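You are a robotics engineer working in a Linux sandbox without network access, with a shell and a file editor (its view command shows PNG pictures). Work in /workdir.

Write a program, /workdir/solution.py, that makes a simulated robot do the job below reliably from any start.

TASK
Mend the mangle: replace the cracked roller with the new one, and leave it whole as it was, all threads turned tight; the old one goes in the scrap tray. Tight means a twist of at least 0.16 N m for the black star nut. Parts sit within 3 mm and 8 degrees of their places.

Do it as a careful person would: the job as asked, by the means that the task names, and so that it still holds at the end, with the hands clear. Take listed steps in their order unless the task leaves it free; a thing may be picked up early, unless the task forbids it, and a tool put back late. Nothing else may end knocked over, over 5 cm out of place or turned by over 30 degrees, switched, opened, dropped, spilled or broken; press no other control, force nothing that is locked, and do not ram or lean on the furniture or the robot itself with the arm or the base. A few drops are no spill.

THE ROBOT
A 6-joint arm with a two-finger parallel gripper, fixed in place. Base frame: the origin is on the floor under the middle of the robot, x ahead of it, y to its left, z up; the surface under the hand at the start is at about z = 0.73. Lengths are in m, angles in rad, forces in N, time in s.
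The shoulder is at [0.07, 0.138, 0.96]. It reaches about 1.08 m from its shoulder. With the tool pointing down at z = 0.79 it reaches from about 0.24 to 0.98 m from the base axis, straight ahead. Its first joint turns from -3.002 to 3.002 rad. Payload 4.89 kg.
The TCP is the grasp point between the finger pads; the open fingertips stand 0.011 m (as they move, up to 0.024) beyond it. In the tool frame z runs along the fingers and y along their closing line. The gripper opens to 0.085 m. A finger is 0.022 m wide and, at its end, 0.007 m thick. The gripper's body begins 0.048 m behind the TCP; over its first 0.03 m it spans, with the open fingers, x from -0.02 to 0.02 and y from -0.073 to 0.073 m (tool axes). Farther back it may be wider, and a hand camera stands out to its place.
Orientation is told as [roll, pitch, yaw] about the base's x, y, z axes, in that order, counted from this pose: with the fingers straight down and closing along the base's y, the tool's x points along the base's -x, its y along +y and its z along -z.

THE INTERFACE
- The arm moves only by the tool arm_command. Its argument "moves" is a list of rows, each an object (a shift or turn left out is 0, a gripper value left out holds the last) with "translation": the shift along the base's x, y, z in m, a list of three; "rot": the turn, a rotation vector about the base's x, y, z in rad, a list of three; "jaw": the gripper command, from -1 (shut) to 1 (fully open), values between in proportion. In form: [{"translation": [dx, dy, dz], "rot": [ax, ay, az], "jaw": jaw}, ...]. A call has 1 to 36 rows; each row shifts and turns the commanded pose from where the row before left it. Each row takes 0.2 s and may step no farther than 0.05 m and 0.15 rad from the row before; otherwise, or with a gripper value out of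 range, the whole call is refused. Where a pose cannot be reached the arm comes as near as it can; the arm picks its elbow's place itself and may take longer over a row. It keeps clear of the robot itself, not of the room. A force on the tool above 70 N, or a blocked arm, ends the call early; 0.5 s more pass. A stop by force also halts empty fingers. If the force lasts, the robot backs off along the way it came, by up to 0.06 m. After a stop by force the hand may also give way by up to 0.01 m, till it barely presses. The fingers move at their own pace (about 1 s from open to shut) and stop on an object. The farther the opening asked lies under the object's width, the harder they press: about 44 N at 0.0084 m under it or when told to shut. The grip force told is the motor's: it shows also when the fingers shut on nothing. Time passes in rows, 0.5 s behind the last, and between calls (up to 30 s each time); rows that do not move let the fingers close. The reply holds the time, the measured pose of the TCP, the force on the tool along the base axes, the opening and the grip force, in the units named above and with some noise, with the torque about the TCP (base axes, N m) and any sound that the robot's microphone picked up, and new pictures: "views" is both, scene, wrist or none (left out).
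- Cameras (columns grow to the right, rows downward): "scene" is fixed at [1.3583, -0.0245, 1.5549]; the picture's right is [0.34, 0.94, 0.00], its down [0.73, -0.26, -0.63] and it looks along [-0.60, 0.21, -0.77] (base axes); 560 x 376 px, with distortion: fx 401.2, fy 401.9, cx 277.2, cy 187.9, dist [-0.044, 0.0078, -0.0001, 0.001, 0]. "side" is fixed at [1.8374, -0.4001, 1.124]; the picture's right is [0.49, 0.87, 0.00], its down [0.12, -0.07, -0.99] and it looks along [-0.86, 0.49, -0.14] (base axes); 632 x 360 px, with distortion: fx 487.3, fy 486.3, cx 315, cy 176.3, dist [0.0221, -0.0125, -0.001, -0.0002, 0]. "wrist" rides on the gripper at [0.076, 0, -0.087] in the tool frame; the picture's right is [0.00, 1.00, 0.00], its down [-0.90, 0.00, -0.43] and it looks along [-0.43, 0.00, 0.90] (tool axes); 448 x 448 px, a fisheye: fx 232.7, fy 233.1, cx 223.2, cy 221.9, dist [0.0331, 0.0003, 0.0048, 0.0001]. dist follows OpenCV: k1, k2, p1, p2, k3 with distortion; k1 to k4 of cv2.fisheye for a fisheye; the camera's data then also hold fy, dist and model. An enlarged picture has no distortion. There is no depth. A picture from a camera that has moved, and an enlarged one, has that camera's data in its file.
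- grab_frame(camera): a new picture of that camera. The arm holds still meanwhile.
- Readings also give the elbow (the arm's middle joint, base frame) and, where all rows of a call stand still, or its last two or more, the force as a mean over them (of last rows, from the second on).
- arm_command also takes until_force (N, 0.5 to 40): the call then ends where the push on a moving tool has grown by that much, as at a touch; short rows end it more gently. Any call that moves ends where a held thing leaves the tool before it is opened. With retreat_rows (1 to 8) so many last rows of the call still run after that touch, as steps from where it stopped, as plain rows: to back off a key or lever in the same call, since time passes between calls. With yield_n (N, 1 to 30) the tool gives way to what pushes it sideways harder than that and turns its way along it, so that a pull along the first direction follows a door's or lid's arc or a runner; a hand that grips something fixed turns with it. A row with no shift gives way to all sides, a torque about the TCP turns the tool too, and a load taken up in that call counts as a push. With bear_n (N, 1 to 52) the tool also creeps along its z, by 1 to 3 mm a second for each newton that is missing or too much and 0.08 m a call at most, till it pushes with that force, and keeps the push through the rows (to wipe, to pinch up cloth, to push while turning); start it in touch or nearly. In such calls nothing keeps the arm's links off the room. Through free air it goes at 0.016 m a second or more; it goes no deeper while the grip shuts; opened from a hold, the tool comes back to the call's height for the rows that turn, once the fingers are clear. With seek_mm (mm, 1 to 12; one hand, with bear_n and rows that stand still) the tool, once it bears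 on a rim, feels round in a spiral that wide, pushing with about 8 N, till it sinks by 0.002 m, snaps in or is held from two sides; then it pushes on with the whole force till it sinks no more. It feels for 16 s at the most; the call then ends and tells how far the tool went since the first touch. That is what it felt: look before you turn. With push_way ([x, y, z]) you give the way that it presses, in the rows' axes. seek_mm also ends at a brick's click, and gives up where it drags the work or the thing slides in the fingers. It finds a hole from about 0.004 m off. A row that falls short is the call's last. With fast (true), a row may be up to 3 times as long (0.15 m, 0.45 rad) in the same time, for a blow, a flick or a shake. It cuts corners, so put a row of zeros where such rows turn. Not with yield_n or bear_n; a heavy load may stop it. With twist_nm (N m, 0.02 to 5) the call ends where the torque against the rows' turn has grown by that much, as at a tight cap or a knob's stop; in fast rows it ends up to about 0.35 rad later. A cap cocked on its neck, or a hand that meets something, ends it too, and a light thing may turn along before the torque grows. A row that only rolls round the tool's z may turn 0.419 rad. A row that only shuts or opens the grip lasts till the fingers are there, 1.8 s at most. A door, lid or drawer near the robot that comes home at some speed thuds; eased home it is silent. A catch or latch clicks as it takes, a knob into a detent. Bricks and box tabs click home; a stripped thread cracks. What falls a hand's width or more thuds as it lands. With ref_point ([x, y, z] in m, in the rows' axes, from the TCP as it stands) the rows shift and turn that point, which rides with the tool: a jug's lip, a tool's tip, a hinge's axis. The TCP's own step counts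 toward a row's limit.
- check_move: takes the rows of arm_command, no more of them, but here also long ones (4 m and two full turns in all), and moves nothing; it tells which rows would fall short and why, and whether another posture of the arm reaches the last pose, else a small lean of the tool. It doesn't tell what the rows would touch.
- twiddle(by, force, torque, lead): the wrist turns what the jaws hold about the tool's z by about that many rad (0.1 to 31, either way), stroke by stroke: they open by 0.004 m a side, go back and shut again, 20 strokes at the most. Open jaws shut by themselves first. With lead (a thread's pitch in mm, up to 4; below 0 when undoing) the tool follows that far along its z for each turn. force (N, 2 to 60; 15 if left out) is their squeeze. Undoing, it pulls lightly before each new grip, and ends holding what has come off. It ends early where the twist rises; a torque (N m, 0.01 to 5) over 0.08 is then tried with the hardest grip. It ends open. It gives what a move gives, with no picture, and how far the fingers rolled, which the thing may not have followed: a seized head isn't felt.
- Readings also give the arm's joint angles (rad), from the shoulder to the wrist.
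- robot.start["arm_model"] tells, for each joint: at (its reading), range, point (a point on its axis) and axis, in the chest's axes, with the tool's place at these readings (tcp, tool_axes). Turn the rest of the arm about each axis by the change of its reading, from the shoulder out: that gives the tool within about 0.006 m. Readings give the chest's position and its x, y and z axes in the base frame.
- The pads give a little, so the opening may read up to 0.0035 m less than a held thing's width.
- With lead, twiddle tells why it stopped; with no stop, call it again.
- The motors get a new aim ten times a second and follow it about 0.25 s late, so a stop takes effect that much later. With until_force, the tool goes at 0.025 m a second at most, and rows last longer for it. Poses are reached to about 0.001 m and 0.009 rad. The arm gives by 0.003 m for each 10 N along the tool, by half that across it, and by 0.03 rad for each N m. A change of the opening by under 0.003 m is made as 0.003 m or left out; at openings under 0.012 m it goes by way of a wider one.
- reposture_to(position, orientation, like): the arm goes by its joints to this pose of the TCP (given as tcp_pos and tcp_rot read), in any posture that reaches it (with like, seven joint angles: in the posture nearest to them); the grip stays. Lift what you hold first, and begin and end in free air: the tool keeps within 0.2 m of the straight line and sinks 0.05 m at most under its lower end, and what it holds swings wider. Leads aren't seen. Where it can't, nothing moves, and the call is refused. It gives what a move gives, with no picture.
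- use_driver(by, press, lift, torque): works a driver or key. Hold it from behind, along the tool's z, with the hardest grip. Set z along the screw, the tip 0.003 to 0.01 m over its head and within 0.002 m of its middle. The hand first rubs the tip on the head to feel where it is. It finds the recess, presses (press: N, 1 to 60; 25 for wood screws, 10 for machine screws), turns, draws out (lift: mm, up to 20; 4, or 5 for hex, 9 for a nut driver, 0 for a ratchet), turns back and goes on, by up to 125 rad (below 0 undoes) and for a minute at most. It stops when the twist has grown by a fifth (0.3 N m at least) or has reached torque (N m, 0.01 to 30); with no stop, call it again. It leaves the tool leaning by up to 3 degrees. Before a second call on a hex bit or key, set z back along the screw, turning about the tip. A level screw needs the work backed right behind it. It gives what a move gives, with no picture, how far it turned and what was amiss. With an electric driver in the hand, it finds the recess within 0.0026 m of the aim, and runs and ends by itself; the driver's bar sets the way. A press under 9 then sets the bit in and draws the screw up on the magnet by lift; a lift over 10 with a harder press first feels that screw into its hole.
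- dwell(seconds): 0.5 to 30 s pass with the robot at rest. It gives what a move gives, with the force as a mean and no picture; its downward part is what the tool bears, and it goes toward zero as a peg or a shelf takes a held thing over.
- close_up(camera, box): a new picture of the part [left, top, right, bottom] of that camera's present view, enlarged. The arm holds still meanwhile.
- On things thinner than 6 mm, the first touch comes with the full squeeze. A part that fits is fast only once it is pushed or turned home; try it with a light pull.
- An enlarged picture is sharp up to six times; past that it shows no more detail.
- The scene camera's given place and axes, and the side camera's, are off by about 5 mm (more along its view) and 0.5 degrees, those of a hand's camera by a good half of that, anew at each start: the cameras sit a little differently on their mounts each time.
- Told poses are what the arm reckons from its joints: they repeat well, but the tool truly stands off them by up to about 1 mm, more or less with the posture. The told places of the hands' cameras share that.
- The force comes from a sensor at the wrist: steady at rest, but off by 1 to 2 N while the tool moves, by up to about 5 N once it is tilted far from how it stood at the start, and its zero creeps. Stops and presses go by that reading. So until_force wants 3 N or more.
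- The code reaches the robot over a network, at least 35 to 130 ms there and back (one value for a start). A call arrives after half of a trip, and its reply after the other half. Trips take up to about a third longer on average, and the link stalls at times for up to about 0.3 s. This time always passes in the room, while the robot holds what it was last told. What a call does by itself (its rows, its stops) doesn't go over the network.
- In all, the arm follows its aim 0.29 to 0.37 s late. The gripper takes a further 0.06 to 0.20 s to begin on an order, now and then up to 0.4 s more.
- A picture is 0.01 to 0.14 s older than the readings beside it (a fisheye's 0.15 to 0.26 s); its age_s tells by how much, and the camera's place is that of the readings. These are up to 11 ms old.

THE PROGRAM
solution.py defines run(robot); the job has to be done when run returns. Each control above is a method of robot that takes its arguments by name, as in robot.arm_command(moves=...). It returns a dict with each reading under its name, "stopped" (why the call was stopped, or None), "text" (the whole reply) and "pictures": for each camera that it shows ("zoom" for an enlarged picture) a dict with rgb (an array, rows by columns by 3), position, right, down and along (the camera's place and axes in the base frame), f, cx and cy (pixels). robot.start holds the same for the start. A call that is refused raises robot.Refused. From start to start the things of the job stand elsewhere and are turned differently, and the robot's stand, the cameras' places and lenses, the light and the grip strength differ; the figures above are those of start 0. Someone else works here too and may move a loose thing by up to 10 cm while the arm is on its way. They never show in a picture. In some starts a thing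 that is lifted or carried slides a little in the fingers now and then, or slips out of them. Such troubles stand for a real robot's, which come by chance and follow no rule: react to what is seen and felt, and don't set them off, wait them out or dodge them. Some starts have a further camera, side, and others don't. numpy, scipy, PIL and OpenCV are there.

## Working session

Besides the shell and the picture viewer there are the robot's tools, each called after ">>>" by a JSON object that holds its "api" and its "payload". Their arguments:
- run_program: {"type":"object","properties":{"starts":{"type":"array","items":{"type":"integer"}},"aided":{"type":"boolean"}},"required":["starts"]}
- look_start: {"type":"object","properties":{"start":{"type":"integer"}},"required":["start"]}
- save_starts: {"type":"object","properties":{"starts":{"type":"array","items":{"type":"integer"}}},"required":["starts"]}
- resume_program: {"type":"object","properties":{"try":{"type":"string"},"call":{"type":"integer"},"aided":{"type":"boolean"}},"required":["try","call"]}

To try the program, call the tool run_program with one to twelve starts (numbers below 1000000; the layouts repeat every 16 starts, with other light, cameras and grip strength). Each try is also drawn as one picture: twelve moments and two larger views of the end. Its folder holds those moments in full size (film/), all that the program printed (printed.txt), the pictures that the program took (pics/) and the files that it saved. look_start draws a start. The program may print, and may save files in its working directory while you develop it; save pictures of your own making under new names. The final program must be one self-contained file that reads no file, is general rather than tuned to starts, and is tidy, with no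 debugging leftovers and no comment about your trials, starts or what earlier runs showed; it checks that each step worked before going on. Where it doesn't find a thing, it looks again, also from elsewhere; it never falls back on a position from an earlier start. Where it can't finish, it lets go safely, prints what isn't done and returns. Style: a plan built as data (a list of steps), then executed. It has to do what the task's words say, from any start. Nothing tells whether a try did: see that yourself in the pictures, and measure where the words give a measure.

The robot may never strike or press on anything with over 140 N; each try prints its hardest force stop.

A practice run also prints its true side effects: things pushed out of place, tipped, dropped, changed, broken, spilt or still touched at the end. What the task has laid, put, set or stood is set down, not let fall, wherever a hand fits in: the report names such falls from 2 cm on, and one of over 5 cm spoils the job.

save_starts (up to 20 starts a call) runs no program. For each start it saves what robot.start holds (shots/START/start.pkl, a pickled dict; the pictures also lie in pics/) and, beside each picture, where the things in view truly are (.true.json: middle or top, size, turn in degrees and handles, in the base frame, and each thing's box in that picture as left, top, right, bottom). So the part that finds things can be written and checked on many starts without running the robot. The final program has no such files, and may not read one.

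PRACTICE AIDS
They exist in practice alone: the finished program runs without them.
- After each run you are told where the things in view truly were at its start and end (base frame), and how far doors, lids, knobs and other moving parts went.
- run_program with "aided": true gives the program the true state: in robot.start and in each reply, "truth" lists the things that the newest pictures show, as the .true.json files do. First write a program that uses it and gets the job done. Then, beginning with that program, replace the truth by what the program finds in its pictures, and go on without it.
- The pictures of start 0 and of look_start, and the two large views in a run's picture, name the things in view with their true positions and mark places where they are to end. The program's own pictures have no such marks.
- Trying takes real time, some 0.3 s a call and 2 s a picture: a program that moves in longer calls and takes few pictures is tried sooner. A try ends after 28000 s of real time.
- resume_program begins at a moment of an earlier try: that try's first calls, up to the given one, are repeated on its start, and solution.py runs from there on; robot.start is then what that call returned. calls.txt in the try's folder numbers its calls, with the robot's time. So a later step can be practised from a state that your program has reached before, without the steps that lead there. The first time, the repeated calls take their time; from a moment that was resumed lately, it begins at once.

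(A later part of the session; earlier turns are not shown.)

>>> {"api": "run_program", "payload": {"starts": [100,101,102,103,104,105,106,107,108,109,110,111], "aided": false}}

```text
start 100: the program ran to its end; ended at 909 s after 475 calls; force stops 0; side effects: none; picture: runs/023_start100/film.png
truly, at the start (base frame, m): mangle middle [0.709, 0.162, 0.795], turned -64.0 degrees; new roller middle [0.852, 0.301, 0.757], turned -38.0 degrees; pressure block middle [0.657, 0.268, 0.813], turned -64.0 degrees; pressure block middle [0.741, 0.097, 0.812], turned -64.0 degrees; wooden spring bar middle [0.7, 0.183, 0.832], turned -64.0 degrees; black star nut middle [0.646, 0.29, 0.846], turned -64.0 degrees; black star nut middle [0.752, 0.075, 0.846], turned -64.0 degrees; cracked roller middle [0.699, 0.182, 0.79], turned -64.0 degrees; scrap tray top [0.516, 0.458, 0.734], turned -63.0 degrees; scrap tray middle [0.516, 0.458, 0.745], turned -63.0 degrees; airer winch crank middle [0.834, 0.579, 1.155], turned to 0.0 degrees (shut 0.0, open 1440.0)
truly, at the end (base frame, m): mangle middle [0.709, 0.162, 0.795], turned -64.0 degrees; new roller middle [0.698, 0.182, 0.79], turned -64.0 degrees; pressure block middle [0.657, 0.268, 0.813], turned -64.0 degrees; pressure block middle [0.74, 0.097, 0.812], turned -64.0 degrees; wooden spring bar middle [0.698, 0.182, 0.831], turned -64.0 degrees; black star nut middle [0.646, 0.29, 0.846], turned -25.0 degrees; black star nut middle [0.752, 0.075, 0.845], turned 134.0 degrees; cracked roller middle [0.518, 0.456, 0.749], turned -63.0 degrees; scrap tray top [0.516, 0.458, 0.734], turned -63.0 degrees; roller cradle middle [0.852, 0.301, 0.739], turned -38.0 degrees; scrap tray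 middle [0.516, 0.458, 0.745], turned -63.0 degrees
truly, parts that move: airer winch crank turns from 0 (shut) to 1440 (open) degrees: 0 at the start, 0 to 0 on the way, 0 at the end
  settle #386 moved [ -1.1  -0.2 -13.5] F [-0.3  1.   1.4]
The mangle is mended.
  [end call 475, t 909, real 2570]

start 101: the program ran to its end; ended at 1111 s after 548 calls; force stops 0; side effects: none; picture: runs/023_start101/film.png
truly, at the start (base frame, m): mangle middle [0.787, 0.152, 0.795], turned 0.0 degrees; new roller middle [0.882, 0.385, 0.757], turned -31.0 degrees; pressure block middle [0.669, 0.151, 0.813], turned 0.0 degrees; pressure block middle [0.859, 0.152, 0.812], turned 0.0 degrees; wooden spring bar middle [0.764, 0.152, 0.832], turned 0.0 degrees; black star nut middle [0.644, 0.151, 0.846], turned 0.0 degrees; black star nut middle [0.884, 0.152, 0.846], turned 0.0 degrees; cracked roller middle [0.764, 0.151, 0.79], turned 0.0 degrees; scrap tray top [0.511, 0.52, 0.734], turned -57.0 degrees
truly, at the end (base frame, m): mangle middle [0.786, 0.152, 0.795], turned 0.0 degrees; new roller middle [0.764, 0.152, 0.79], turned -180.0 degrees; pressure block middle [0.669, 0.15, 0.812], turned 0.0 degrees; pressure block middle [0.859, 0.151, 0.813], turned 0.0 degrees; wooden spring bar middle [0.764, 0.151, 0.832], turned 0.0 degrees; black star nut middle [0.644, 0.151, 0.846], turned -125.0 degrees; black star nut middle [0.884, 0.152, 0.846], turned 91.0 degrees; cracked roller middle [0.511, 0.52, 0.749], turned 123.0 degrees; scrap tray top [0.511, 0.52, 0.734], turned -57.0 degrees; roller cradle middle [0.882, 0.385, 0.739], turned -31.0 degrees
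truly, parts that move: airer winch crank turns from 0 (shut) to 1440 (open) degrees: 0 at the start, 0 to 0 on the way, 0 at the end
  the arm was stopped (stopped in row 4: the held thing left the tool; the commanded pose is now the measured one)
  the first nut has slipped out
  settle #388 moved [ -0.1   3.3 -14.4] F [1.3 0.4 0.7]
  settle #466 moved [ -1.1   0.  -13.6] F [0.7 0.3 0.8]
The mangle is mended.
  [end call 548, t 1111, real 2983]

start 102: the program ran to its end; ended at 1314 s after 801 calls; force stops 0; side effects: none; picture: runs/023_start102/film.png
truly, at the start (base frame, m): mangle middle [0.498, 0.638, 0.795], turned 32.0 degrees; new roller middle [0.472, 0.83, 0.757], turned 3.0 degrees; pressure block middle [0.399, 0.575, 0.813], turned 32.0 degrees; pressure block middle [0.56, 0.676, 0.812], turned 32.0 degrees; wooden spring bar middle [0.479, 0.627, 0.832], turned 32.0 degrees; black star nut middle [0.378, 0.562, 0.846], turned 32.0 degrees; black star nut middle [0.581, 0.69, 0.846], turned 32.0 degrees; cracked roller middle [0.479, 0.625, 0.79], turned 32.0 degrees; scrap tray top [0.138, 0.714, 0.734], turned -20.0 degrees
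truly, at the end (base frame, m): mangle middle [0.498, 0.637, 0.795], turned 32.0 degrees; new roller middle [0.479, 0.624, 0.79], turned -148.0 degrees; pressure block middle [0.399, 0.574, 0.812], turned 32.0 degrees; pressure block middle [0.56, 0.677, 0.812], turned 32.0 degrees; wooden spring bar middle [0.479, 0.625, 0.831], turned 32.0 degrees; black star nut middle [0.378, 0.561, 0.845], turned -145.0 degrees; black star nut middle [0.581, 0.69, 0.845], turned -145.0 degrees; cracked roller middle [0.138, 0.713, 0.749], turned 160.0 degrees; scrap tray top [0.138, 0.714, 0.734], turned -20.0 degrees; roller cradle middle [0.472, 0.83, 0.739], turned 3.0 degrees; scrap tray middle [0.138, 0.714, 0.745], turned -20.0 degrees
truly, parts that move: airer winch crank turns from 0 (shut) to 1440 (open) degrees: 0 at the start, 0 to 0 on the way, 0 at the end
  settle #218 moved [ -0.8  -2.7 -21.9] F [8.1 4.9 6. ]
The mangle is mended.
  [end call 801, t 1314, real 3753]

start 103: the program ran to its end; ended at 1006 s after 526 calls; force stops 0; side effects: none; picture: runs/023_start103/film.png
truly, at the start (base frame, m): mangle middle [0.387, -0.575, 0.795], turned -141.0 degrees; new roller middle [0.603, -0.668, 0.757], turned -138.0 degrees; pressure block middle [0.479, -0.501, 0.813], turned -141.0 degrees; pressure block middle [0.331, -0.62, 0.812], turned -141.0 degrees; wooden spring bar middle [0.405, -0.561, 0.832], turned -141.0 degrees; black star nut middle [0.498, -0.485, 0.846], turned -141.0 degrees; black star nut middle [0.311, -0.636, 0.846], turned -141.0 degrees; cracked roller middle [0.404, -0.56, 0.79], turned -141.0 degrees; scrap tray top [0.73, -0.307, 0.734], turned -130.0 degrees
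truly, at the end (base frame, m): mangle middle [0.388, -0.575, 0.795], turned -142.0 degrees; new roller middle [0.405, -0.561, 0.79], turned -142.0 degrees; pressure block middle [0.48, -0.502, 0.813], turned -141.0 degrees; pressure block middle [0.331, -0.62, 0.812], turned -141.0 degrees; wooden spring bar middle [0.405, -0.561, 0.832], turned -141.0 degrees; black star nut middle [0.499, -0.487, 0.846], turned 34.0 degrees; black star nut middle [0.311, -0.636, 0.845], turned 36.0 degrees; cracked roller middle [0.731, -0.306, 0.749], turned -129.0 degrees; scrap tray top [0.73, -0.307, 0.734], turned -130.0 degrees; roller cradle middle [0.603, -0.668, 0.739], turned -138.0 degrees
truly, parts that move: airer winch crank turns from 0 (shut) to 1440 (open) degrees: 0 at the start, 0 to 0 on the way, 0 at the end
  the second block sticks
  the arm was stopped (stopped in row 3: the held thing left the tool; the commanded pose is now the measured one)
  the spring bar has slipped out
  settle #359 moved [ -0.1   0.1 -13.2] F [-0.1  0.1  0.6]
  settle #437 moved [ -0.6   1.1 -13.8] F [-0.7 -0.5  0.5]
The mangle is mended.
  [end call 526, t 1006, real 2647]

start 104: the program ran to its end; ended at 983 s after 542 calls; force stops 0; side effects: none; picture: runs/023_start104/film.png
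truly, at the start (base frame, m): mangle middle [0.878, -0.037, 0.795], turned -29.0 degrees; new roller middle [0.855, 0.153, 0.757], turned -8.0 degrees; pressure block middle [0.774, 0.019, 0.813], turned -29.0 degrees; pressure block middle [0.941, -0.072, 0.812], turned -29.0 degrees; wooden spring bar middle [0.858, -0.026, 0.832], turned -29.0 degrees; black star nut middle [0.752, 0.031, 0.846], turned -29.0 degrees; black star nut middle [0.963, -0.084, 0.846], turned -29.0 degrees; cracked roller middle [0.858, -0.027, 0.79], turned -29.0 degrees; scrap tray top [0.547, 0.007, 0.734], turned 13.0 degrees; airer winch crank middle [0.68, 0.349, 1.155], turned to 0.0 degrees (shut 0.0, open 1440.0); scrap tray middle [0.547, 0.007, 0.745], turned 13.0 degrees; iron cord middle [0.576, 0.575, 0.921]
truly, at the end (base frame, m): mangle middle [0.877, -0.037, 0.795], turned -29.0 degrees; new roller middle [0.857, -0.027, 0.79], turned -29.0 degrees; pressure block middle [0.774, 0.02, 0.812], turned -29.0 degrees; pressure block middle [0.94, -0.073, 0.812], turned -29.0 degrees; wooden spring bar middle [0.857, -0.026, 0.831], turned -29.0 degrees; black star nut middle [0.752, 0.032, 0.845], turned 65.0 degrees; black star nut middle [0.962, -0.085, 0.845], turned -136.0 degrees; cracked roller middle [0.547, 0.007, 0.749], turned -167.0 degrees; scrap tray top [0.547, 0.007, 0.734], turned 13.0 degrees; roller cradle middle [0.855, 0.153, 0.739], turned -8.0 degrees; scrap tray middle [0.547, 0.007, 0.745], turned 13.0 degrees; airer winch crank middle [0.68, 0.349, 1.155], turned to 0.0 degrees (shut 0.0, open 1440.0)
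truly, parts that move: airer winch crank turns from 0 (shut) to 1440 (open) degrees: 0 at the start, 0 to 0 on the way, 0 at the end; mailer front wall turns from 90 (shut) to 0 (open) degrees: -0 at the start, -0 to -0 on the way, -0 at the end
The mangle is mended.
  [end call 542, t 983, real 2791]

start 105: the program ran to its end; ended at 1035 s after 509 calls; force stops 0; side effects: none; picture: runs/023_start105/film.png
truly, at the start (base frame, m): mangle middle [0.931, -0.038, 0.795], turned 15.0 degrees; new roller middle [0.95, 0.179, 0.757], turned 24.0 degrees; pressure block middle [0.817, -0.069, 0.813], turned 15.0 degrees; pressure block middle [1.001, -0.019, 0.812], turned 15.0 degrees; wooden spring bar middle [0.909, -0.043, 0.832], turned 15.0 degrees; black star nut middle [0.793, -0.075, 0.846], turned 15.0 degrees; black star nut middle [1.025, -0.012, 0.846], turned 15.0 degrees; cracked roller middle [0.909, -0.044, 0.79], turned 15.0 degrees; scrap tray top [0.594, 0.007, 0.734], turned 19.0 degrees; airer winch crank middle [0.73, 0.349, 1.155], turned to 0.0 degrees (shut 0.0, open 1440.0); scrap tray middle [0.594, 0.007, 0.745], turned 19.0 degrees
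truly, at the end (base frame, m): mangle middle [0.929, -0.04, 0.795], turned 15.0 degrees; new roller middle [0.908, -0.045, 0.79], turned 15.0 degrees; pressure block middle [0.816, -0.07, 0.812], turned 15.0 degrees; pressure block middle [1.0, -0.022, 0.812], turned 15.0 degrees; wooden spring bar middle [0.907, -0.047, 0.831], turned 15.0 degrees; black star nut middle [0.792, -0.077, 0.845], turned 172.0 degrees; black star nut middle [1.024, -0.015, 0.845], turned -142.0 degrees; cracked roller middle [0.593, 0.006, 0.749], turned 19.0 degrees; scrap tray top [0.595, 0.007, 0.734], turned 19.0 degrees; scrap tray middle [0.595, 0.007, 0.745], turned 19.0 degrees; roller cradle middle [0.95, 0.179, 0.739], turned 24.0 degrees; airer winch crank middle [0.73, 0.349, 1.155], turned to 0.0 degrees (shut 0.0, open 1440.0)
truly, parts that move: airer winch crank turns from 0 (shut) to 1440 (open) degrees: 0 at the start, 0 to 0 on the way, 0 at the end
  settle #228 moved [  0.6   0.5 -18.1] F [ 0.4 -7.5  6.2]
  settle #411 moved [ -0.7  -0.2 -12.9] F [0.  0.8 0.5]
The mangle is mended.
  [end call 509, t 1035, real 3009]

start 106: the program ran to its end; ended at 1316 s after 598 calls; force stops 0; side effects: none; picture: runs/023_start106/film.png
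truly, at the start (base frame, m): mangle middle [0.364, -0.557, 0.795], turned -156.0 degrees; new roller middle [0.578, -0.63, 0.757], turned -155.0 degrees; pressure block middle [0.472, -0.51, 0.813], turned -156.0 degrees; pressure block middle [0.298, -0.586, 0.812], turned -156.0 degrees; wooden spring bar middle [0.385, -0.549, 0.832], turned -156.0 degrees; black star nut middle [0.495, -0.5, 0.846], turned -156.0 degrees; black star nut middle [0.275, -0.596, 0.846], turned -156.0 degrees; cracked roller middle [0.384, -0.548, 0.79], turned -156.0 degrees; scrap tray top [0.706, -0.292, 0.734], turned -131.0 degrees; scrap tray middle [0.706, -0.292, 0.745], turned -131.0 degrees
truly, at the end (base frame, m): mangle middle [0.364, -0.557, 0.795], turned -157.0 degrees; new roller middle [0.384, -0.547, 0.79], turned -157.0 degrees; pressure block middle [0.471, -0.51, 0.812], turned -157.0 degrees; pressure block middle [0.297, -0.586, 0.812], turned -157.0 degrees; wooden spring bar middle [0.385, -0.547, 0.831], turned -157.0 degrees; black star nut middle [0.495, -0.501, 0.845], turned -57.0 degrees; black star nut middle [0.274, -0.596, 0.845], turned 43.0 degrees; cracked roller middle [0.706, -0.294, 0.749], turned -131.0 degrees; scrap tray top [0.706, -0.292, 0.734], turned -131.0 degrees; roller cradle middle [0.578, -0.63, 0.739], turned -155.0 degrees
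truly, parts that move: airer winch crank turns from 0 (shut) to 1440 (open) degrees: 0 at the start, 0 to 0 on the way, 0 at the end
  the arm was stopped (stopped in row 5: the held thing left the tool; the commanded pose is now the measured one)
  the second block has slipped out
  the second block does not come down onto its place
  the second block is not upright
The mangle is mended.
  [end call 598, t 1316, real 3588]

start 107: the program ran to its end; ended at 1071 s after 554 calls; force stops 0; side effects: none; picture: runs/023_start107/film.png
truly, at the start (base frame, m): mangle middle [0.906, 0.028, 0.795], turned -17.0 degrees; new roller middle [0.872, 0.241, 0.757], turned 3.0 degrees; pressure block middle [0.794, 0.063, 0.813], turned -17.0 degrees; pressure block middle [0.975, 0.007, 0.812], turned -17.0 degrees; wooden spring bar middle [0.885, 0.035, 0.832], turned -17.0 degrees; black star nut middle [0.77, 0.07, 0.846], turned -17.0 degrees; black star nut middle [0.999, -0.001, 0.846], turned -17.0 degrees; cracked roller middle [0.884, 0.034, 0.79], turned -17.0 degrees; scrap tray top [0.539, 0.098, 0.734], turned -7.0 degrees; airer winch crank middle [0.68, 0.399, 1.155], turned to 0.0 degrees (shut 0.0, open 1440.0); iron cord middle [0.576, 0.625, 0.921]
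truly, at the end (base frame, m): mangle middle [0.905, 0.029, 0.795], turned -18.0 degrees; new roller middle [0.884, 0.037, 0.79], turned -18.0 degrees; pressure block middle [0.793, 0.066, 0.813], turned -18.0 degrees; pressure block middle [0.974, 0.007, 0.812], turned -18.0 degrees; wooden spring bar middle [0.883, 0.036, 0.831], turned -18.0 degrees; black star nut middle [0.769, 0.074, 0.846], turned -6.0 degrees; black star nut middle [0.997, -0.001, 0.845], turned -117.0 degrees; cracked roller middle [0.539, 0.097, 0.749], turned -7.0 degrees; scrap tray top [0.539, 0.098, 0.734], turned -7.0 degrees; roller cradle middle [0.872, 0.241, 0.739], turned 3.0 degrees; scrap tray middle [0.539, 0.098, 0.745], turned -7.0 degrees; airer winch crank middle [0.68, 0.399, 1.155], turned to 0.0 degrees (shut 0.0, open 1440.0)
truly, parts that move: airer winch crank turns from 0 (shut) to 1440 (open) degrees: 0 at the start, 0 to 0 on the way, 0 at the end
  settle #400 moved [ -2.2  -0.5 -14.4] F [0.  0.6 0.8]
  the mangle has not arrived
The mangle is mended.
  [end call 554, t 1070, real 2900]

start 108: the program ran to its end; ended at 1000 s after 563 calls; force stops 0; side effects: none; picture: runs/023_start108/film.png
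truly, at the start (base frame, m): mangle middle [0.9, -0.066, 0.795], turned -13.0 degrees; new roller middle [0.912, 0.181, 0.757], turned 9.0 degrees; pressure block middle [0.785, -0.04, 0.813], turned -13.0 degrees; pressure block middle [0.971, -0.082, 0.812], turned -13.0 degrees; wooden spring bar middle [0.878, -0.06, 0.832], turned -13.0 degrees; black star nut middle [0.761, -0.035, 0.846], turned -13.0 degrees; black star nut middle [0.995, -0.087, 0.846], turned -13.0 degrees; cracked roller middle [0.878, -0.061, 0.79], turned -13.0 degrees; scrap tray top [0.542, 0.025, 0.734], turned -20.0 degrees; airer winch crank middle [0.68, 0.349, 1.155], turned to 0.0 degrees (shut 0.0, open 1440.0); scrap tray middle [0.542, 0.025, 0.745], turned -20.0 degrees
truly, at the end (base frame, m): mangle middle [0.9, -0.066, 0.795], turned -13.0 degrees; new roller middle [0.878, -0.06, 0.79], turned -13.0 degrees; pressure block middle [0.785, -0.04, 0.812], turned -13.0 degrees; pressure block middle [0.971, -0.082, 0.812], turned -13.0 degrees; wooden spring bar middle [0.878, -0.062, 0.831], turned -13.0 degrees; black star nut middle [0.761, -0.034, 0.845], turned 82.0 degrees; black star nut middle [0.995, -0.088, 0.845], turned -129.0 degrees; cracked roller middle [0.542, 0.025, 0.749], turned -20.0 degrees; scrap tray top [0.542, 0.025, 0.734], turned -20.0 degrees; scrap tray middle [0.542, 0.025, 0.745], turned -20.0 degrees; roller cradle middle [0.912, 0.181, 0.739], turned 9.0 degrees; airer winch crank middle [0.68, 0.349, 1.155], turned to 0.0 degrees (shut 0.0, open 1440.0)
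truly, parts that move: airer winch crank turns from 0 (shut) to 1440 (open) degrees: 0 at the start, 0 to 0 on the way, 0 at the end
The mangle is mended.
  [end call 563, t 1000, real 3015]

start 109: the program ran to its end; ended at 883 s after 466 calls; force stops 0; side effects: none; picture: runs/023_start109/film.png
truly, at the start (base frame, m): mangle middle [0.72, 0.411, 0.795], turned 1.0 degrees; new roller middle [0.66, 0.692, 0.757], turned 10.0 degrees; pressure block middle [0.602, 0.408, 0.813], turned 1.0 degrees; pressure block middle [0.792, 0.412, 0.812], turned 1.0 degrees; wooden spring bar middle [0.697, 0.411, 0.832], turned 1.0 degrees; black star nut middle [0.577, 0.408, 0.846], turned 1.0 degrees; black star nut middle [0.817, 0.413, 0.846], turned 1.0 degrees; cracked roller middle [0.697, 0.41, 0.79], turned 1.0 degrees; scrap tray top [0.31, 0.526, 0.734], turned -21.0 degrees
truly, at the end (base frame, m): mangle middle [0.72, 0.411, 0.795], turned 1.0 degrees; new roller middle [0.697, 0.411, 0.79], turned 1.0 degrees; pressure block middle [0.602, 0.409, 0.812], turned 1.0 degrees; pressure block middle [0.792, 0.413, 0.812], turned -179.0 degrees; wooden spring bar middle [0.697, 0.41, 0.831], turned 1.0 degrees; black star nut middle [0.577, 0.408, 0.845], turned -141.0 degrees; black star nut middle [0.817, 0.413, 0.845], turned -150.0 degrees; cracked roller middle [0.31, 0.526, 0.749], turned 159.0 degrees; scrap tray top [0.31, 0.526, 0.734], turned -21.0 degrees; roller cradle middle [0.661, 0.692, 0.739], turned 10.0 degrees; scrap tray middle [0.31, 0.526, 0.745], turned -21.0 degrees
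truly, parts that move: airer winch crank turns from 0 (shut) to 1440 (open) degrees: 0 at the start, 0 to 0 on the way, 0 at the end
The mangle is mended.
  [end call 466, t 883, real 2486]

start 110: the program ran to its end; ended at 1104 s after 559 calls; force stops 0; side effects: none; picture: runs/023_start110/film.png
truly, at the start (base frame, m): mangle middle [0.476, -0.637, 0.795], turned -74.0 degrees; new roller middle [0.678, -0.54, 0.757], turned -82.0 degrees; pressure block middle [0.442, -0.524, 0.813], turned -74.0 degrees; pressure block middle [0.496, -0.706, 0.812], turned -74.0 degrees; wooden spring bar middle [0.47, -0.615, 0.832], turned -74.0 degrees; black star nut middle [0.435, -0.5, 0.846], turned -74.0 degrees; black star nut middle [0.503, -0.73, 0.846], turned -74.0 degrees; cracked roller middle [0.469, -0.615, 0.79], turned -74.0 degrees; scrap tray top [0.553, -0.214, 0.734], turned -105.0 degrees
truly, at the end (base frame, m): mangle middle [0.476, -0.637, 0.795], turned -74.0 degrees; new roller middle [0.47, -0.615, 0.79], turned -74.0 degrees; pressure block middle [0.442, -0.525, 0.812], turned -74.0 degrees; pressure block middle [0.496, -0.707, 0.812], turned -74.0 degrees; wooden spring bar middle [0.469, -0.615, 0.831], turned -73.0 degrees; black star nut middle [0.435, -0.5, 0.845], turned 88.0 degrees; black star nut middle [0.503, -0.73, 0.845], turned 164.0 degrees; cracked roller middle [0.553, -0.214, 0.749], turned -105.0 degrees; scrap tray top [0.553, -0.214, 0.734], turned -105.0 degrees; roller cradle middle [0.678, -0.54, 0.739], turned -82.0 degrees; scrap tray middle [0.553, -0.214, 0.745], turned -105.0 degrees
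truly, parts that move: airer winch crank turns from 0 (shut) to 1440 (open) degrees: 0 at the start, 0 to 0 on the way, 0 at the end
  the arm was stopped (stopped in row 10: the held thing left the tool; the commanded pose is now the measured one)
  the spring bar has slipped out
  the arm was stopped (stopped in row 2: the held thing left the tool; the commanded pose is now the measured one)
  the cracked roller has slipped out
  settle #346 moved [  0.3   0.1 -13. ] F [-0.5  1.2  1.2]
  settle #424 moved [ -0.2   0.4 -13.2] F [ 0.1 -0.7  0.9]
The mangle is mended.
  [end call 559, t 1104, real 3015]

start 111: the program ran to its end; ended at 1021 s after 541 calls; force stops 0; side effects: none; picture: runs/023_start111/film.png
truly, at the start (base frame, m): mangle middle [0.452, -0.589, 0.795], turned -86.0 degrees; new roller middle [0.666, -0.452, 0.757], turned -98.0 degrees; pressure block middle [0.444, -0.472, 0.813], turned -86.0 degrees; pressure block middle [0.457, -0.661, 0.812], turned -86.0 degrees; wooden spring bar middle [0.451, -0.566, 0.832], turned -86.0 degrees; black star nut middle [0.442, -0.447, 0.846], turned -86.0 degrees; black star nut middle [0.458, -0.686, 0.846], turned -86.0 degrees; cracked roller middle [0.45, -0.566, 0.79], turned -86.0 degrees; scrap tray top [0.552, -0.102, 0.734], turned -74.0 degrees; airer winch crank middle [0.849, -0.23, 1.155], turned to 0.0 degrees (shut 0.0, open 1440.0); scrap tray middle [0.552, -0.102, 0.745], turned -74.0 degrees
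truly, at the end (base frame, m): mangle middle [0.452, -0.589, 0.795], turned -86.0 degrees; new roller middle [0.451, -0.566, 0.79], turned -86.0 degrees; pressure block middle [0.443, -0.472, 0.812], turned -86.0 degrees; pressure block middle [0.457, -0.661, 0.812], turned -86.0 degrees; wooden spring bar middle [0.45, -0.566, 0.831], turned -86.0 degrees; black star nut middle [0.442, -0.446, 0.845], turned 79.0 degrees; black star nut middle [0.459, -0.686, 0.845], turned 153.0 degrees; cracked roller middle [0.55, -0.103, 0.749], turned -74.0 degrees; scrap tray top [0.552, -0.102, 0.734], turned -74.0 degrees; roller cradle middle [0.666, -0.452, 0.739], turned -98.0 degrees
truly, parts that move: airer winch crank turns from 0 (shut) to 1440 (open) degrees: 0 at the start, 0 to 0 on the way, 0 at the end
  the second block sticks
  settle #340 moved [ -0.2   0.3 -13. ] F [1.4 1.3 1.4]
  settle #417 moved [ -0.1   0.5 -14. ] F [ 0.5 -2.1  2.5]
The mangle is mended.
  [end call 541, t 1021, real 2877]
```

```bash
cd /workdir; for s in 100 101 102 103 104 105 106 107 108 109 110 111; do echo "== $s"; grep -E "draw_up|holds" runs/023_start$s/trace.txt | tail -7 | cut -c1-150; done
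```

```text
== 100
    #367 draw_up first nut -> 0.06 roll 0.03: 62
    #442 draw_up second nut -> 0.34349999999999997 roll 0.33: 2 15 22 25 36 58
    #447 holds second nut -> True roll -0.03: 27 4 -26 -24 -28
    #448 draw_up second nut -> 0.06 roll 0.03: 60
    #457 draw_up first nut -> 0.06 roll 0.05: 57
    #465 holds first nut -> True roll -0.07: 27 6 -17 -14 -15 -16 -24 -28
    #466 draw_up first nut -> 0.06 roll 0.03: 63
== 101
    #447 draw_up first nut -> 0.06 roll 0.03: 60
    #513 draw_up second nut -> 0.06 roll 0.04: 64
    #519 holds second nut -> True roll -0.05: 30 -15 -17 -21 -24 -27
    #520 draw_up second nut -> 0.06 roll 0.04: 60
    #529 draw_up first nut -> 0.06 roll 0.04: 59
    #538 holds first nut -> True roll -0.08: 26 -13 -10 -12 -10 -20 -22 -25 -26
    #539 draw_up first nut -> 0.06 roll 0.02: 59
== 102
    #752 draw_up second nut -> 8.011499999999984 roll -0.39: 6 8 7 6 9 7 7 7 6 7 6 6 7 7 5 7 7 6 8 6 7 7 7 8 6 7 5 7 7 6 7 5 7 8 6 7 6 5 7 6 7 6 7 7 7
    #761 draw_up first nut -> 0.06 roll 0.04: 64
    #772 holds first nut -> True roll -0.10: 31 -12 -11 -4 -7 -12 -15 -20 -22 -27 -25
    #773 draw_up first nut -> 0.06 roll 0.03: 50
    #783 draw_up second nut -> 0.06 roll 0.08: 48 50
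    #791 holds second nut -> True roll -0.07: 4 -7 -12 -15 -16 -23 -24 -30
    #792 draw_up second nut -> 0.06 roll 0.04: 53
== 103
    #418 draw_up first nut -> 0.06 roll 0.04: 63
    #493 draw_up second nut -> 0.3165 roll 0.30: 24 15 29 30 49 58
    #498 holds second nut -> True roll -0.03: 33 -19 -26 -27 -30
    #499 draw_up second nut -> 0.06 roll 0.02: 58
    #508 draw_up first nut -> 0.06 roll 0.05: 56
    #516 holds first nut -> True roll -0.07: 28 -14 -14 -14 -14 -23 -26 -29
    #517 draw_up first nut -> 0.06 roll 0.03: 65
== 104
    #398 draw_up first nut -> 0.9600000000000004 roll 0.94: 4 4 4 4 5 5 4 4 5 3 5 5 4 5 5 64
    #499 draw_up second nut -> 1.5675000000000008 roll 1.58: 15 14 13 13 17 19 17 22 21 18 23 25 22 26 27 17 19 34 33 34 36 36 40 43 40 45 41 48 45 46
    #504 holds second nut -> True roll -0.04: 1 -15 -23 -27 -23
    #505 draw_up second nut -> 0.06 roll 0.04: 51
    #514 draw_up first nut -> 0.06 roll 0.04: 71
    #520 holds first nut -> True roll -0.04: 35 14 -2 -13 -25 -31
    #521 draw_up first nut -> 0.06 roll 0.03: 66
== 105
    #391 draw_up first nut -> 0.06 roll 0.03: 65
    #464 draw_up second nut -> 0.0945 roll 0.07: 42 64
    #469 holds second nut -> True roll -0.03: 26 3 -19 -24 -30
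    #470 draw_up second nut -> 0.06 roll 0.04: 67
    #479 draw_up first nut -> 0.06 roll 0.04: 64
    #487 holds first nut -> True roll -0.06: 32 -14 -14 -15 -17 -21 -22 -29
    #488 draw_up first nut -> 0.06 roll 0.02: 64
== 106
    #446 draw_up first nut -> 0.06 roll 0.03: 64
    #562 draw_up second nut -> 2.6115000000000013 roll 2.58: 11 15 15 18 19 20 23 22 19 15 7 7 7 9 6 11 10 4 11 2 6 11 10 17 8 16 10 18 21 23 24 21 26
    #568 holds second nut -> True roll -0.04: 28 2 -20 -21 -25 -24
    #569 draw_up second nut -> 0.06 roll 0.03: 58
    #578 draw_up first nut -> 0.06 roll 0.04: 57
    #588 holds first nut -> True roll -0.09: 29 -14 -22 -11 -8 -19 -27 -14 -12 -37
    #589 draw_up first nut -> 0.06 roll 0.03: 56
== 107
    #485 draw_up second nut -> 0.54 roll 0.52: 2 2 3 3 5 2 4 4 59
    #494 draw_up first nut -> 0.06 roll 0.04: 62
    #502 holds first nut -> True roll -0.06: 31 5 -18 -18 -18 -21 -25 -28
    #503 draw_up first nut -> 0.06 roll 0.02: 69
    #512 draw_up second nut -> 0.06 roll 0.04: 66
    #516 holds second nut -> True roll -0.02: 34 2 -23 -30
    #517 draw_up second nut -> 0.06 roll 0.03: 70
== 108
    #401 draw_up first nut -> 0.9600000000000004 roll 0.94: 3 3 3 3 4 5 3 4 3 3 4 4 4 5 5 68
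    #519 draw_up second nut -> 2.041500000000001 roll 2.23: 13 5 17 15 16 17 14 20 13 18 14 8 23 26 18 15 5 29 30 29 32 35 28 37 34 34 41 39 41 37 40 
    #524 holds second nut -> True roll -0.04: 1 -18 -22 -24 -26
    #525 draw_up second nut -> 0.06 roll 0.03: 53
    #534 draw_up first nut -> 0.06 roll 0.04: 80
    #541 holds first nut -> True roll -0.05: 25 20 -12 -21 -25 -26 -29
    #542 draw_up first nut -> 0.06 roll 0.02: 72
== 109
    #362 draw_up first nut -> 0.06 roll 0.04: 64
    #437 draw_up second nut -> 0.33149999999999996 roll 0.30: 33 26 18 15 35 55
    #440 holds second nut -> True roll -0.01: 0 -22 -31
    #441 draw_up second nut -> 0.06 roll 0.03: 61
    #450 draw_up first nut -> 0.06 roll 0.04: 65
    #456 holds first nut -> True roll -0.04: 27 2 -16 -20 -23 -27
    #457 draw_up first nut -> 0.06 roll 0.04: 64
== 110
    #405 draw_up first nut -> 0.06 roll 0.03: 60
    #521 draw_up second nut -> 2.2275 roll 2.21: 12 14 16 17 19 18 21 21 23 24 21 24 10 23 23 26 26 29 28 29 31 31 30 32 35 35 39 37 39 36 34 39 41 38
    #531 holds second nut -> True roll -0.09: 10 -4 -11 -14 -18 -18 -13 -25 -25 -27
    #532 draw_up second nut -> 0.06 roll 0.03: 52
    #541 draw_up first nut -> 0.06 roll 0.04: 64
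    #549 holds first nut -> True roll -0.06: 30 3 -6 -8 -14 -18 -19 -28
    #550 draw_up first nut -> 0.06 roll 0.03: 61
== 111
    #398 draw_up first nut -> 0.06 roll 0.03: 58
    #505 draw_up second nut -> 1.5600000000000005 roll 1.66: 19 17 21 16 23 24 25 26 28 31 24 33 30 32 35 37 37 32 39 37 42 36 37 37 41 45 31 41 40 47
    #514 holds second nut -> True roll -0.09: 2 -16 -14 -18 -19 -17 -22 -26 -30
    #515 draw_up second nut -> 0.06 roll 0.03: 52
    #524 draw_up first nut -> 0.06 roll 0.04: 58
    #531 holds first nut -> True roll -0.06: 34 -19 -14 -15 -20 -24 -27
    #532 draw_up first nut -> 0.06 roll 0.03: 67
```

```bash
cd /workdir && for s in 101 102 105; do echo "== $s"; sed -n '/^fit the new roller/,/^fit the first block/p' runs/023_start$s/trace.txt | cut -c1-200; done; sed -n '/^put the cracked/,/^fit the new/p' runs/023_start110/trace.txt | cut -c1-200;  sed -n '/^put the mangle back/,$p' runs/023_start107/trace.txt | cut -c1-200
```

```text
== 101
fit the new roller
  [call 201, t 402, real 1281]
    #203 spot new roller ok 0.75/0.00 n1 [882.2 385.1 757. ] y-30.9 l[-0.3 -0.5]  0.1s
    #205 spot new roller ok 0.59/0.00 n1 [882.7 384.7 757. ] y-31.1 l[-0.3 -0.5]  0.1s
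    #209 held new roller 0.69 n1 [ -0.1  -0.1 -13.4] y-179.8 l[0.  0.2] moved [ 0.2 -0.1  0. ] 
    #213 held new roller 0.70 n13 [ -0.1   0.  -13.4] y179.9 l[0.  0.3] moved [ 0.   0.1 -0. ] 
    #213 spot mangle ok 0.68/0.00 n1 [764.  151.9 730. ] y0.7 l[-0. -0.]  0.1s
    #215 held new roller 0.71 n1 [ -0.1  -0.2 -13.4] y179.6 l[-0.   0.6] moved [-0.  -0.2  0. ] 
    #215 spot mangle ok 0.61/0.00 n1 [764.1 151.5 730. ] y0.4 l[-0.  0.]  0.1s
      #217 t433 STOP stopped in row 14: the force on the tool changed by as much as was asked; the commanded po  F[0.7, -0.7, -2.5] z0.8041
    #218 held new roller 0.68 n12 [ -0.1  -0.3 -13.4] y179.5 l[-0.   0.4] moved [-0.  -0.2  0. ] 
    #221 spot mangle ok 0.58/0.00 n1 [764.4 151.6 730. ] y0.4 l[-0.  0.]  0.2s
    #221 spot new roller ok 0.71/0.00 n1 [764.4 152.1 790. ] y0.0 l[ 0.  -0.3]  0.3s
fit the first block
== 102
fit the new roller
  [call 201, t 411, real 1219]
    #203 spot new roller ok 0.69/0.00 n1 [471.3 829.7 757. ] y3.5 l[ 0.  -0.5]  0.1s
    #205 spot new roller ok 0.57/0.00 n1 [471.6 829.9 757. ] y3.4 l[-0.   0.2]  0.1s
    #209 held new roller 0.75 n1 [  0.1  -0.1 -13.6] y-179.9 l[-0.  -2.5] moved [ 0.2 -0.1  0. ] 
    #213 held new roller 0.71 n13 [  0.1  -0.2 -13.6] y-180.0 l[-0.  -1.9] moved [ 0. -0. -0.] 
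    #213 spot mangle ok 0.59/0.00 n1 [479.5 626.3 730. ] y32.8 l[-0.  0.]  0.1s
    #215 held new roller 0.70 n12 [  0.1  -0.5 -13.6] y179.8 l[ 0.  -2.4] moved [ 0.  -0.3  0. ] 
    #215 spot mangle ok 0.62/0.00 n1 [479.5 626.1 730. ] y32.5 l[-0.  0.]  0.1s
      #217 t439 STOP stopped in row 8: the force on the tool changed by as much as was asked; the commanded pos  F[0.5, 0.1, -2.3] z0.8249
  settle #218 moved [ -0.8  -2.7 -21.9] F [8.1 4.9 6. ]
    t: 459.1 | tcp_pos: [0.479, 0.625, 0.803] | tcp_rot: [0.012, 0.04, 0.565] | wrist_force: [8.1, 4.9, 6.0] | mean force: [1.29, -0.15, 4.66] | moment: [-0.15, 0.29, 0.03] | gripper_width: 0.0297 | g
    #219 held new roller 0.62 n12 [  0.1  -0.4 -13.6] y179.4 l[ 0.  -1.7] moved [ 0.  0. -0.] 
    #222 spot mangle ok 0.55/0.00 n1 [479.7 625.7 730. ] y32.4 l[-0.  0.]  0.2s
    #222 spot new roller ok 0.68/0.00 n1 [478.7 625.1 790. ] y32.4 l[ 0. -0.]  0.3s
fit the first block
== 105
fit the new roller
  [call 211, t 442, real 1412]
    #213 spot new roller ok 0.74/0.00 n1 [949.2 178.6 757. ] y24.4 l[-0.3  0.6]  0.1s
    #215 spot new roller ok 0.65/0.00 n1 [949.2 178.3 757. ] y24.4 l[-0.4  0.8]  0.1s
    #219 held new roller 0.74 n1 [ -0.1  -0.1 -13.7] y0.0 l[-0.   0.7] moved [ 0.  -0.1  0. ] 
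    #223 held new roller 0.76 n13 [ -0.1  -0.2 -13.7] y-0.0 l[-0.   0.7] moved [ 0. -0. -0.] 
    #223 spot mangle ok 0.51/0.00 n1 [794.2 -94.4 730. ] y15.2 l[0. 0.]  0.2s
    #225 held new roller 0.76 n1 [ -0.1  -0.8 -13.7] y-0.1 l[-0.   0.1] moved [-0.  -0.6 -0. ] 
    #225 spot mangle ok 0.57/0.00 n1 [794.9 -95.3 730. ] y14.9 l[0. 0.]  0.2s
      #227 t471 STOP stopped in row 9: the force on the tool changed by as much as was asked; the commanded pos  F[-0.2, -0.3, -2.7] z0.8203
  settle #228 moved [  0.6   0.5 -18.1] F [ 0.4 -7.5  6.2]
    t: 489.4 | tcp_pos: [0.796, -0.0941, 0.8022] | tcp_rot: [-0.002, 0.002, 0.26] | wrist_force: [0.4, -7.5, 6.2] | mean force: [-0.74, 0.34, 4.26] | moment: [-0.2, 0.36, -0.88] | gripper_width: 0.029
    #229 held new roller 0.64 n12 [ -1.1  -0.8 -13.7] y-0.8 l[-0.   1.3] moved [-1. -0.  0.] 
    #238 spot spring bar ok 0.76/0.00 n1 [888.1  46.  736. ] y14.9 l[0.4 0.4]  0.4s
    #238 spot cracked roller ok 0.70/0.00 n1 [593.2   5.4 749. ] y19.6 l[-0.5  1. ]  0.3s
    #238 spot second block ok 0.56/0.00 n1 [ 829.1 -203.   743. ] y14.1 l[-1.9 -0.3]  0.2s
    #238 spot first nut ok 0.50/0.00 n4 [ 549.  -133.6  738. ] y-163.7 l[ 0.5 -1. ]  0.5s
    #238 spot second nut ok 0.74/0.00 n4 [ 897.8 -193.4  738. ] y-166.4 l[-0.4  0.1]  0.9s
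    #238 spot mangle ok 0.70/0.00 n1 [794.9 -95.  730. ] y14.7 l[0. 0.]  0.5s
    #245 spot mangle ok 0.69/0.00 n1 [794.7 -95.  730. ] y14.7 l[0. 0.]  0.5s
    #245 spot spring bar ok 0.73/0.00 n1 [887.8  46.  736. ] y14.9 l[0.4 0.4]  0.4s
    #245 spot cracked roller ok 0.71/0.00 n1 [593.3   5.4 749. ] y19.7 l[-0.5  1.2]  0.4s
    #245 spot second block ok 0.57/0.00 n1 [ 828.9 -203.1  743. ] y14.1 l[-2.7 -0.5]  0.7s
    #245 spot second nut ok 0.74/0.00 n4 [ 897.6 -193.2  738. ] y-166.1 l[-0.4  0.2]  0.9s
    #245 spot new roller ok 0.58/0.38 n55 [795.4 -94.3 789.6] y14.8 l[-0.1  0.4]  19.9s
fit the first block
put the cracked roller in the scrap tray
  [call 200, t 448, real 1350]
    #202 spot mangle ok 0.65/0.00 n1 [ 469.7 -614.8  730. ] y106.5 l[0. 0.]  0.2s
    #202 spot cracked roller ok 0.77/0.00 n1 [ 469.  -615.2  790. ] y106.5 l[0.7 0.2]  0.3s
    #204 spot mangle ok 0.62/0.00 n1 [ 469.6 -614.9  730. ] y106.4 l[0. 0.]  0.2s
    #204 spot cracked roller ok 0.73/0.00 n1 [ 469. -615.  790.] y106.5 l[0.2 0.1]  0.3s
    #208 held cracked roller 0.71 n1 [ -0.1   0.  -13.6] y180.0 l[-0.   0.1] moved [-0.2  0.   0. ] 
      #210 t464 STOP stopped in row 2: the held thing left the tool; the commanded pose is now the measured one  F[-0.4, 0.4, -0.1] z0.9058
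  the arm was stopped (stopped in row 2: the held thing left the tool; the commanded pose is now the measured one)
  the cracked roller has slipped out
    #218 spot mangle ok 0.61/0.00 n1 [ 469.5 -614.9  730. ] y106.4 l[0. 0.]  0.6s
    #218 spot spring bar ok 0.87/0.00 n1 [ 390.  -794.6  736. ] y106.8 l[-0.4  1. ]  0.2s
    #218 spot new roller ok 0.56/0.00 n1 [ 677.9 -540.3  757. ] y97.9 l[0.1 0. ]  0.2s
    #218 spot first block ok 0.63/0.00 n1 [ 600.  -655.3  743. ] y105.5 l[-0.6 -1.3]  0.3s
    #218 spot first nut ok 0.78/0.00 n4 [ 579.2 -564.9  738. ] y-12.9 l[-0.1  0.1]  0.6s
    #218 spot second nut ok 0.80/0.00 n4 [ 549.5 -454.6  738. ] y-11.4 l[0.2 0.1]  0.5s
    #218 spot cracked roller ok 0.71/0.42 n55 [ 470.1 -615.4  789. ] y106.2 l[0.1 0.1]  23.3s
    #224 spot mangle ok 0.69/0.00 n1 [ 469.4 -614.9  730. ] y106.4 l[0. 0.]  0.6s
    #224 spot spring bar ok 0.83/0.00 n1 [ 390.1 -794.5  736. ] y106.7 l[-0.3  1.3]  0.2s
    #224 spot new roller ok 0.58/0.00 n1 [ 677.8 -540.3  757. ] y98.0 l[0.2 0. ]  0.1s
    #224 spot first block ok 0.65/0.00 n1 [ 600.  -655.3  743. ] y105.9 l[-0.6 -2. ]  0.2s
    #224 spot first nut ok 0.76/0.00 n4 [ 579.  -564.8  738. ] y-14.7 l[-0.2  0.1]  0.3s
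    #224 spot second nut ok 0.80/0.00 n4 [ 549.4 -454.6  738. ] y-8.6 l[0.1 0.2]  0.5s
    #224 spot cracked roller ok 0.73/0.44 n55 [ 470.1 -615.3  789.2] y106.2 l[0.1 0.3]  22.5s
    #227 spot mangle ok 0.62/0.00 n1 [ 470.  -614.6  730. ] y106.5 l[0. 0.]  0.3s
    #227 spot cracked roller ok 0.76/0.00 n1 [ 470.5 -615.2  789.2] y106.2 l[0.1 0. ]  0.4s
    #229 spot mangle ok 0.64/0.00 n1 [ 469.3 -614.8  730. ] y106.4 l[0. 0.]  0.2s
    #229 spot cracked roller ok 0.70/0.00 n1 [ 470.  -615.2  789.2] y106.1 l[-0. -0.]  0.2s
    #233 held cracked roller 0.68 n1 [  0.2   0.2 -13.9] y-179.8 l[-0.  -0.2] moved [-0.1  0.2  0. ] 
    #237 held cracked roller 0.75 n1 [  0.2   0.  -13.9] y-179.8 l[-0.  0.] moved [ 0.  -0.2  0. ] 
    #237 spot scrap tray ok 0.66/0.45 n16 [ 552.8 -214.6  730. ] y75.0 l[-0.  0.]  1.8s
    #239 held cracked roller 0.74 n1 [  0.2   0.  -13.9] y-179.8 l[-0.  -0.1] moved [-0.  0.  0.] 
    #239 spot scrap tray ok 0.65/0.00 n1 [ 553.  -214.1  730. ] y74.9 l[-0.  0.]  0.2s
    #241 held cracked roller 0.77 n1 [  0.2   0.2 -13.9] y-179.8 l[-0.   0.1] moved [-0.   0.2 -0. ] 
    #241 spot scrap tray ok 0.61/0.00 n1 [ 553.2 -214.1  730. ] y74.8 l[-0.  0.]  0.1s
      #243 t570 STOP stopped in row 17: the force on the tool changed by as much as was asked; the commanded po  F[-0.2, -0.2, -2.2] z0.7622
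    #244 held cracked roller 0.73 n1 [  0.2   0.1 -13.9] y-179.7 l[-0.   0.6] moved [-0.  -0.1  0. ] 
    #247 spot cracked roller ok 0.72/0.00 n1 [ 552.8 -213.7  749. ] y75.1 l[ 0.4 -0. ]  0.2s
fit the new roller
put the mangle back
  [call 525, t 1018, real 2788]
    #527 spot mangle ok 0.57/0.00 n1 [833.   25.5 730. ] y132.4 l[-0.  0.]  0.1s
    #527 spot spring bar ok 0.74/0.00 n1 [833.6  25.9 830.4] y132.8 l[-0.   0.3]  0.2s
      #532 t1034 STOP stopped in row 7: the held thing left the tool; the commanded pose is now the measured one  F[-0.6, 0.8, -0.7] z0.8617
    #537 spot mangle ok 0.56/0.28 n16 [845.2  28.6 730. ] y140.9 l[-0.  0.]  3.4s
    #539 spot mangle ok 0.56/0.00 n1 [845.2  28.5 730. ] y140.9 l[-0.  0.]  0.2s
  the mangle has not arrived
    #543 spot mangle ok 0.56/0.00 n1 [845.   28.6 730. ] y140.8 l[-0.  0.]  0.1s
    #543 spot spring bar ok 0.76/0.00 n1 [845.1  28.7 830.4] y141.0 l[0.5 0.6]  0.2s
    #553 spot mangle ok 0.55/0.00 n1 [882.6  34.9 730. ] y161.6 l[-0.  0.]  0.1s
withdraw the hand
  [call 553, t 1069, real 2898]
The mangle is mended.
  [end call 554, t 1070, real 2900]
```

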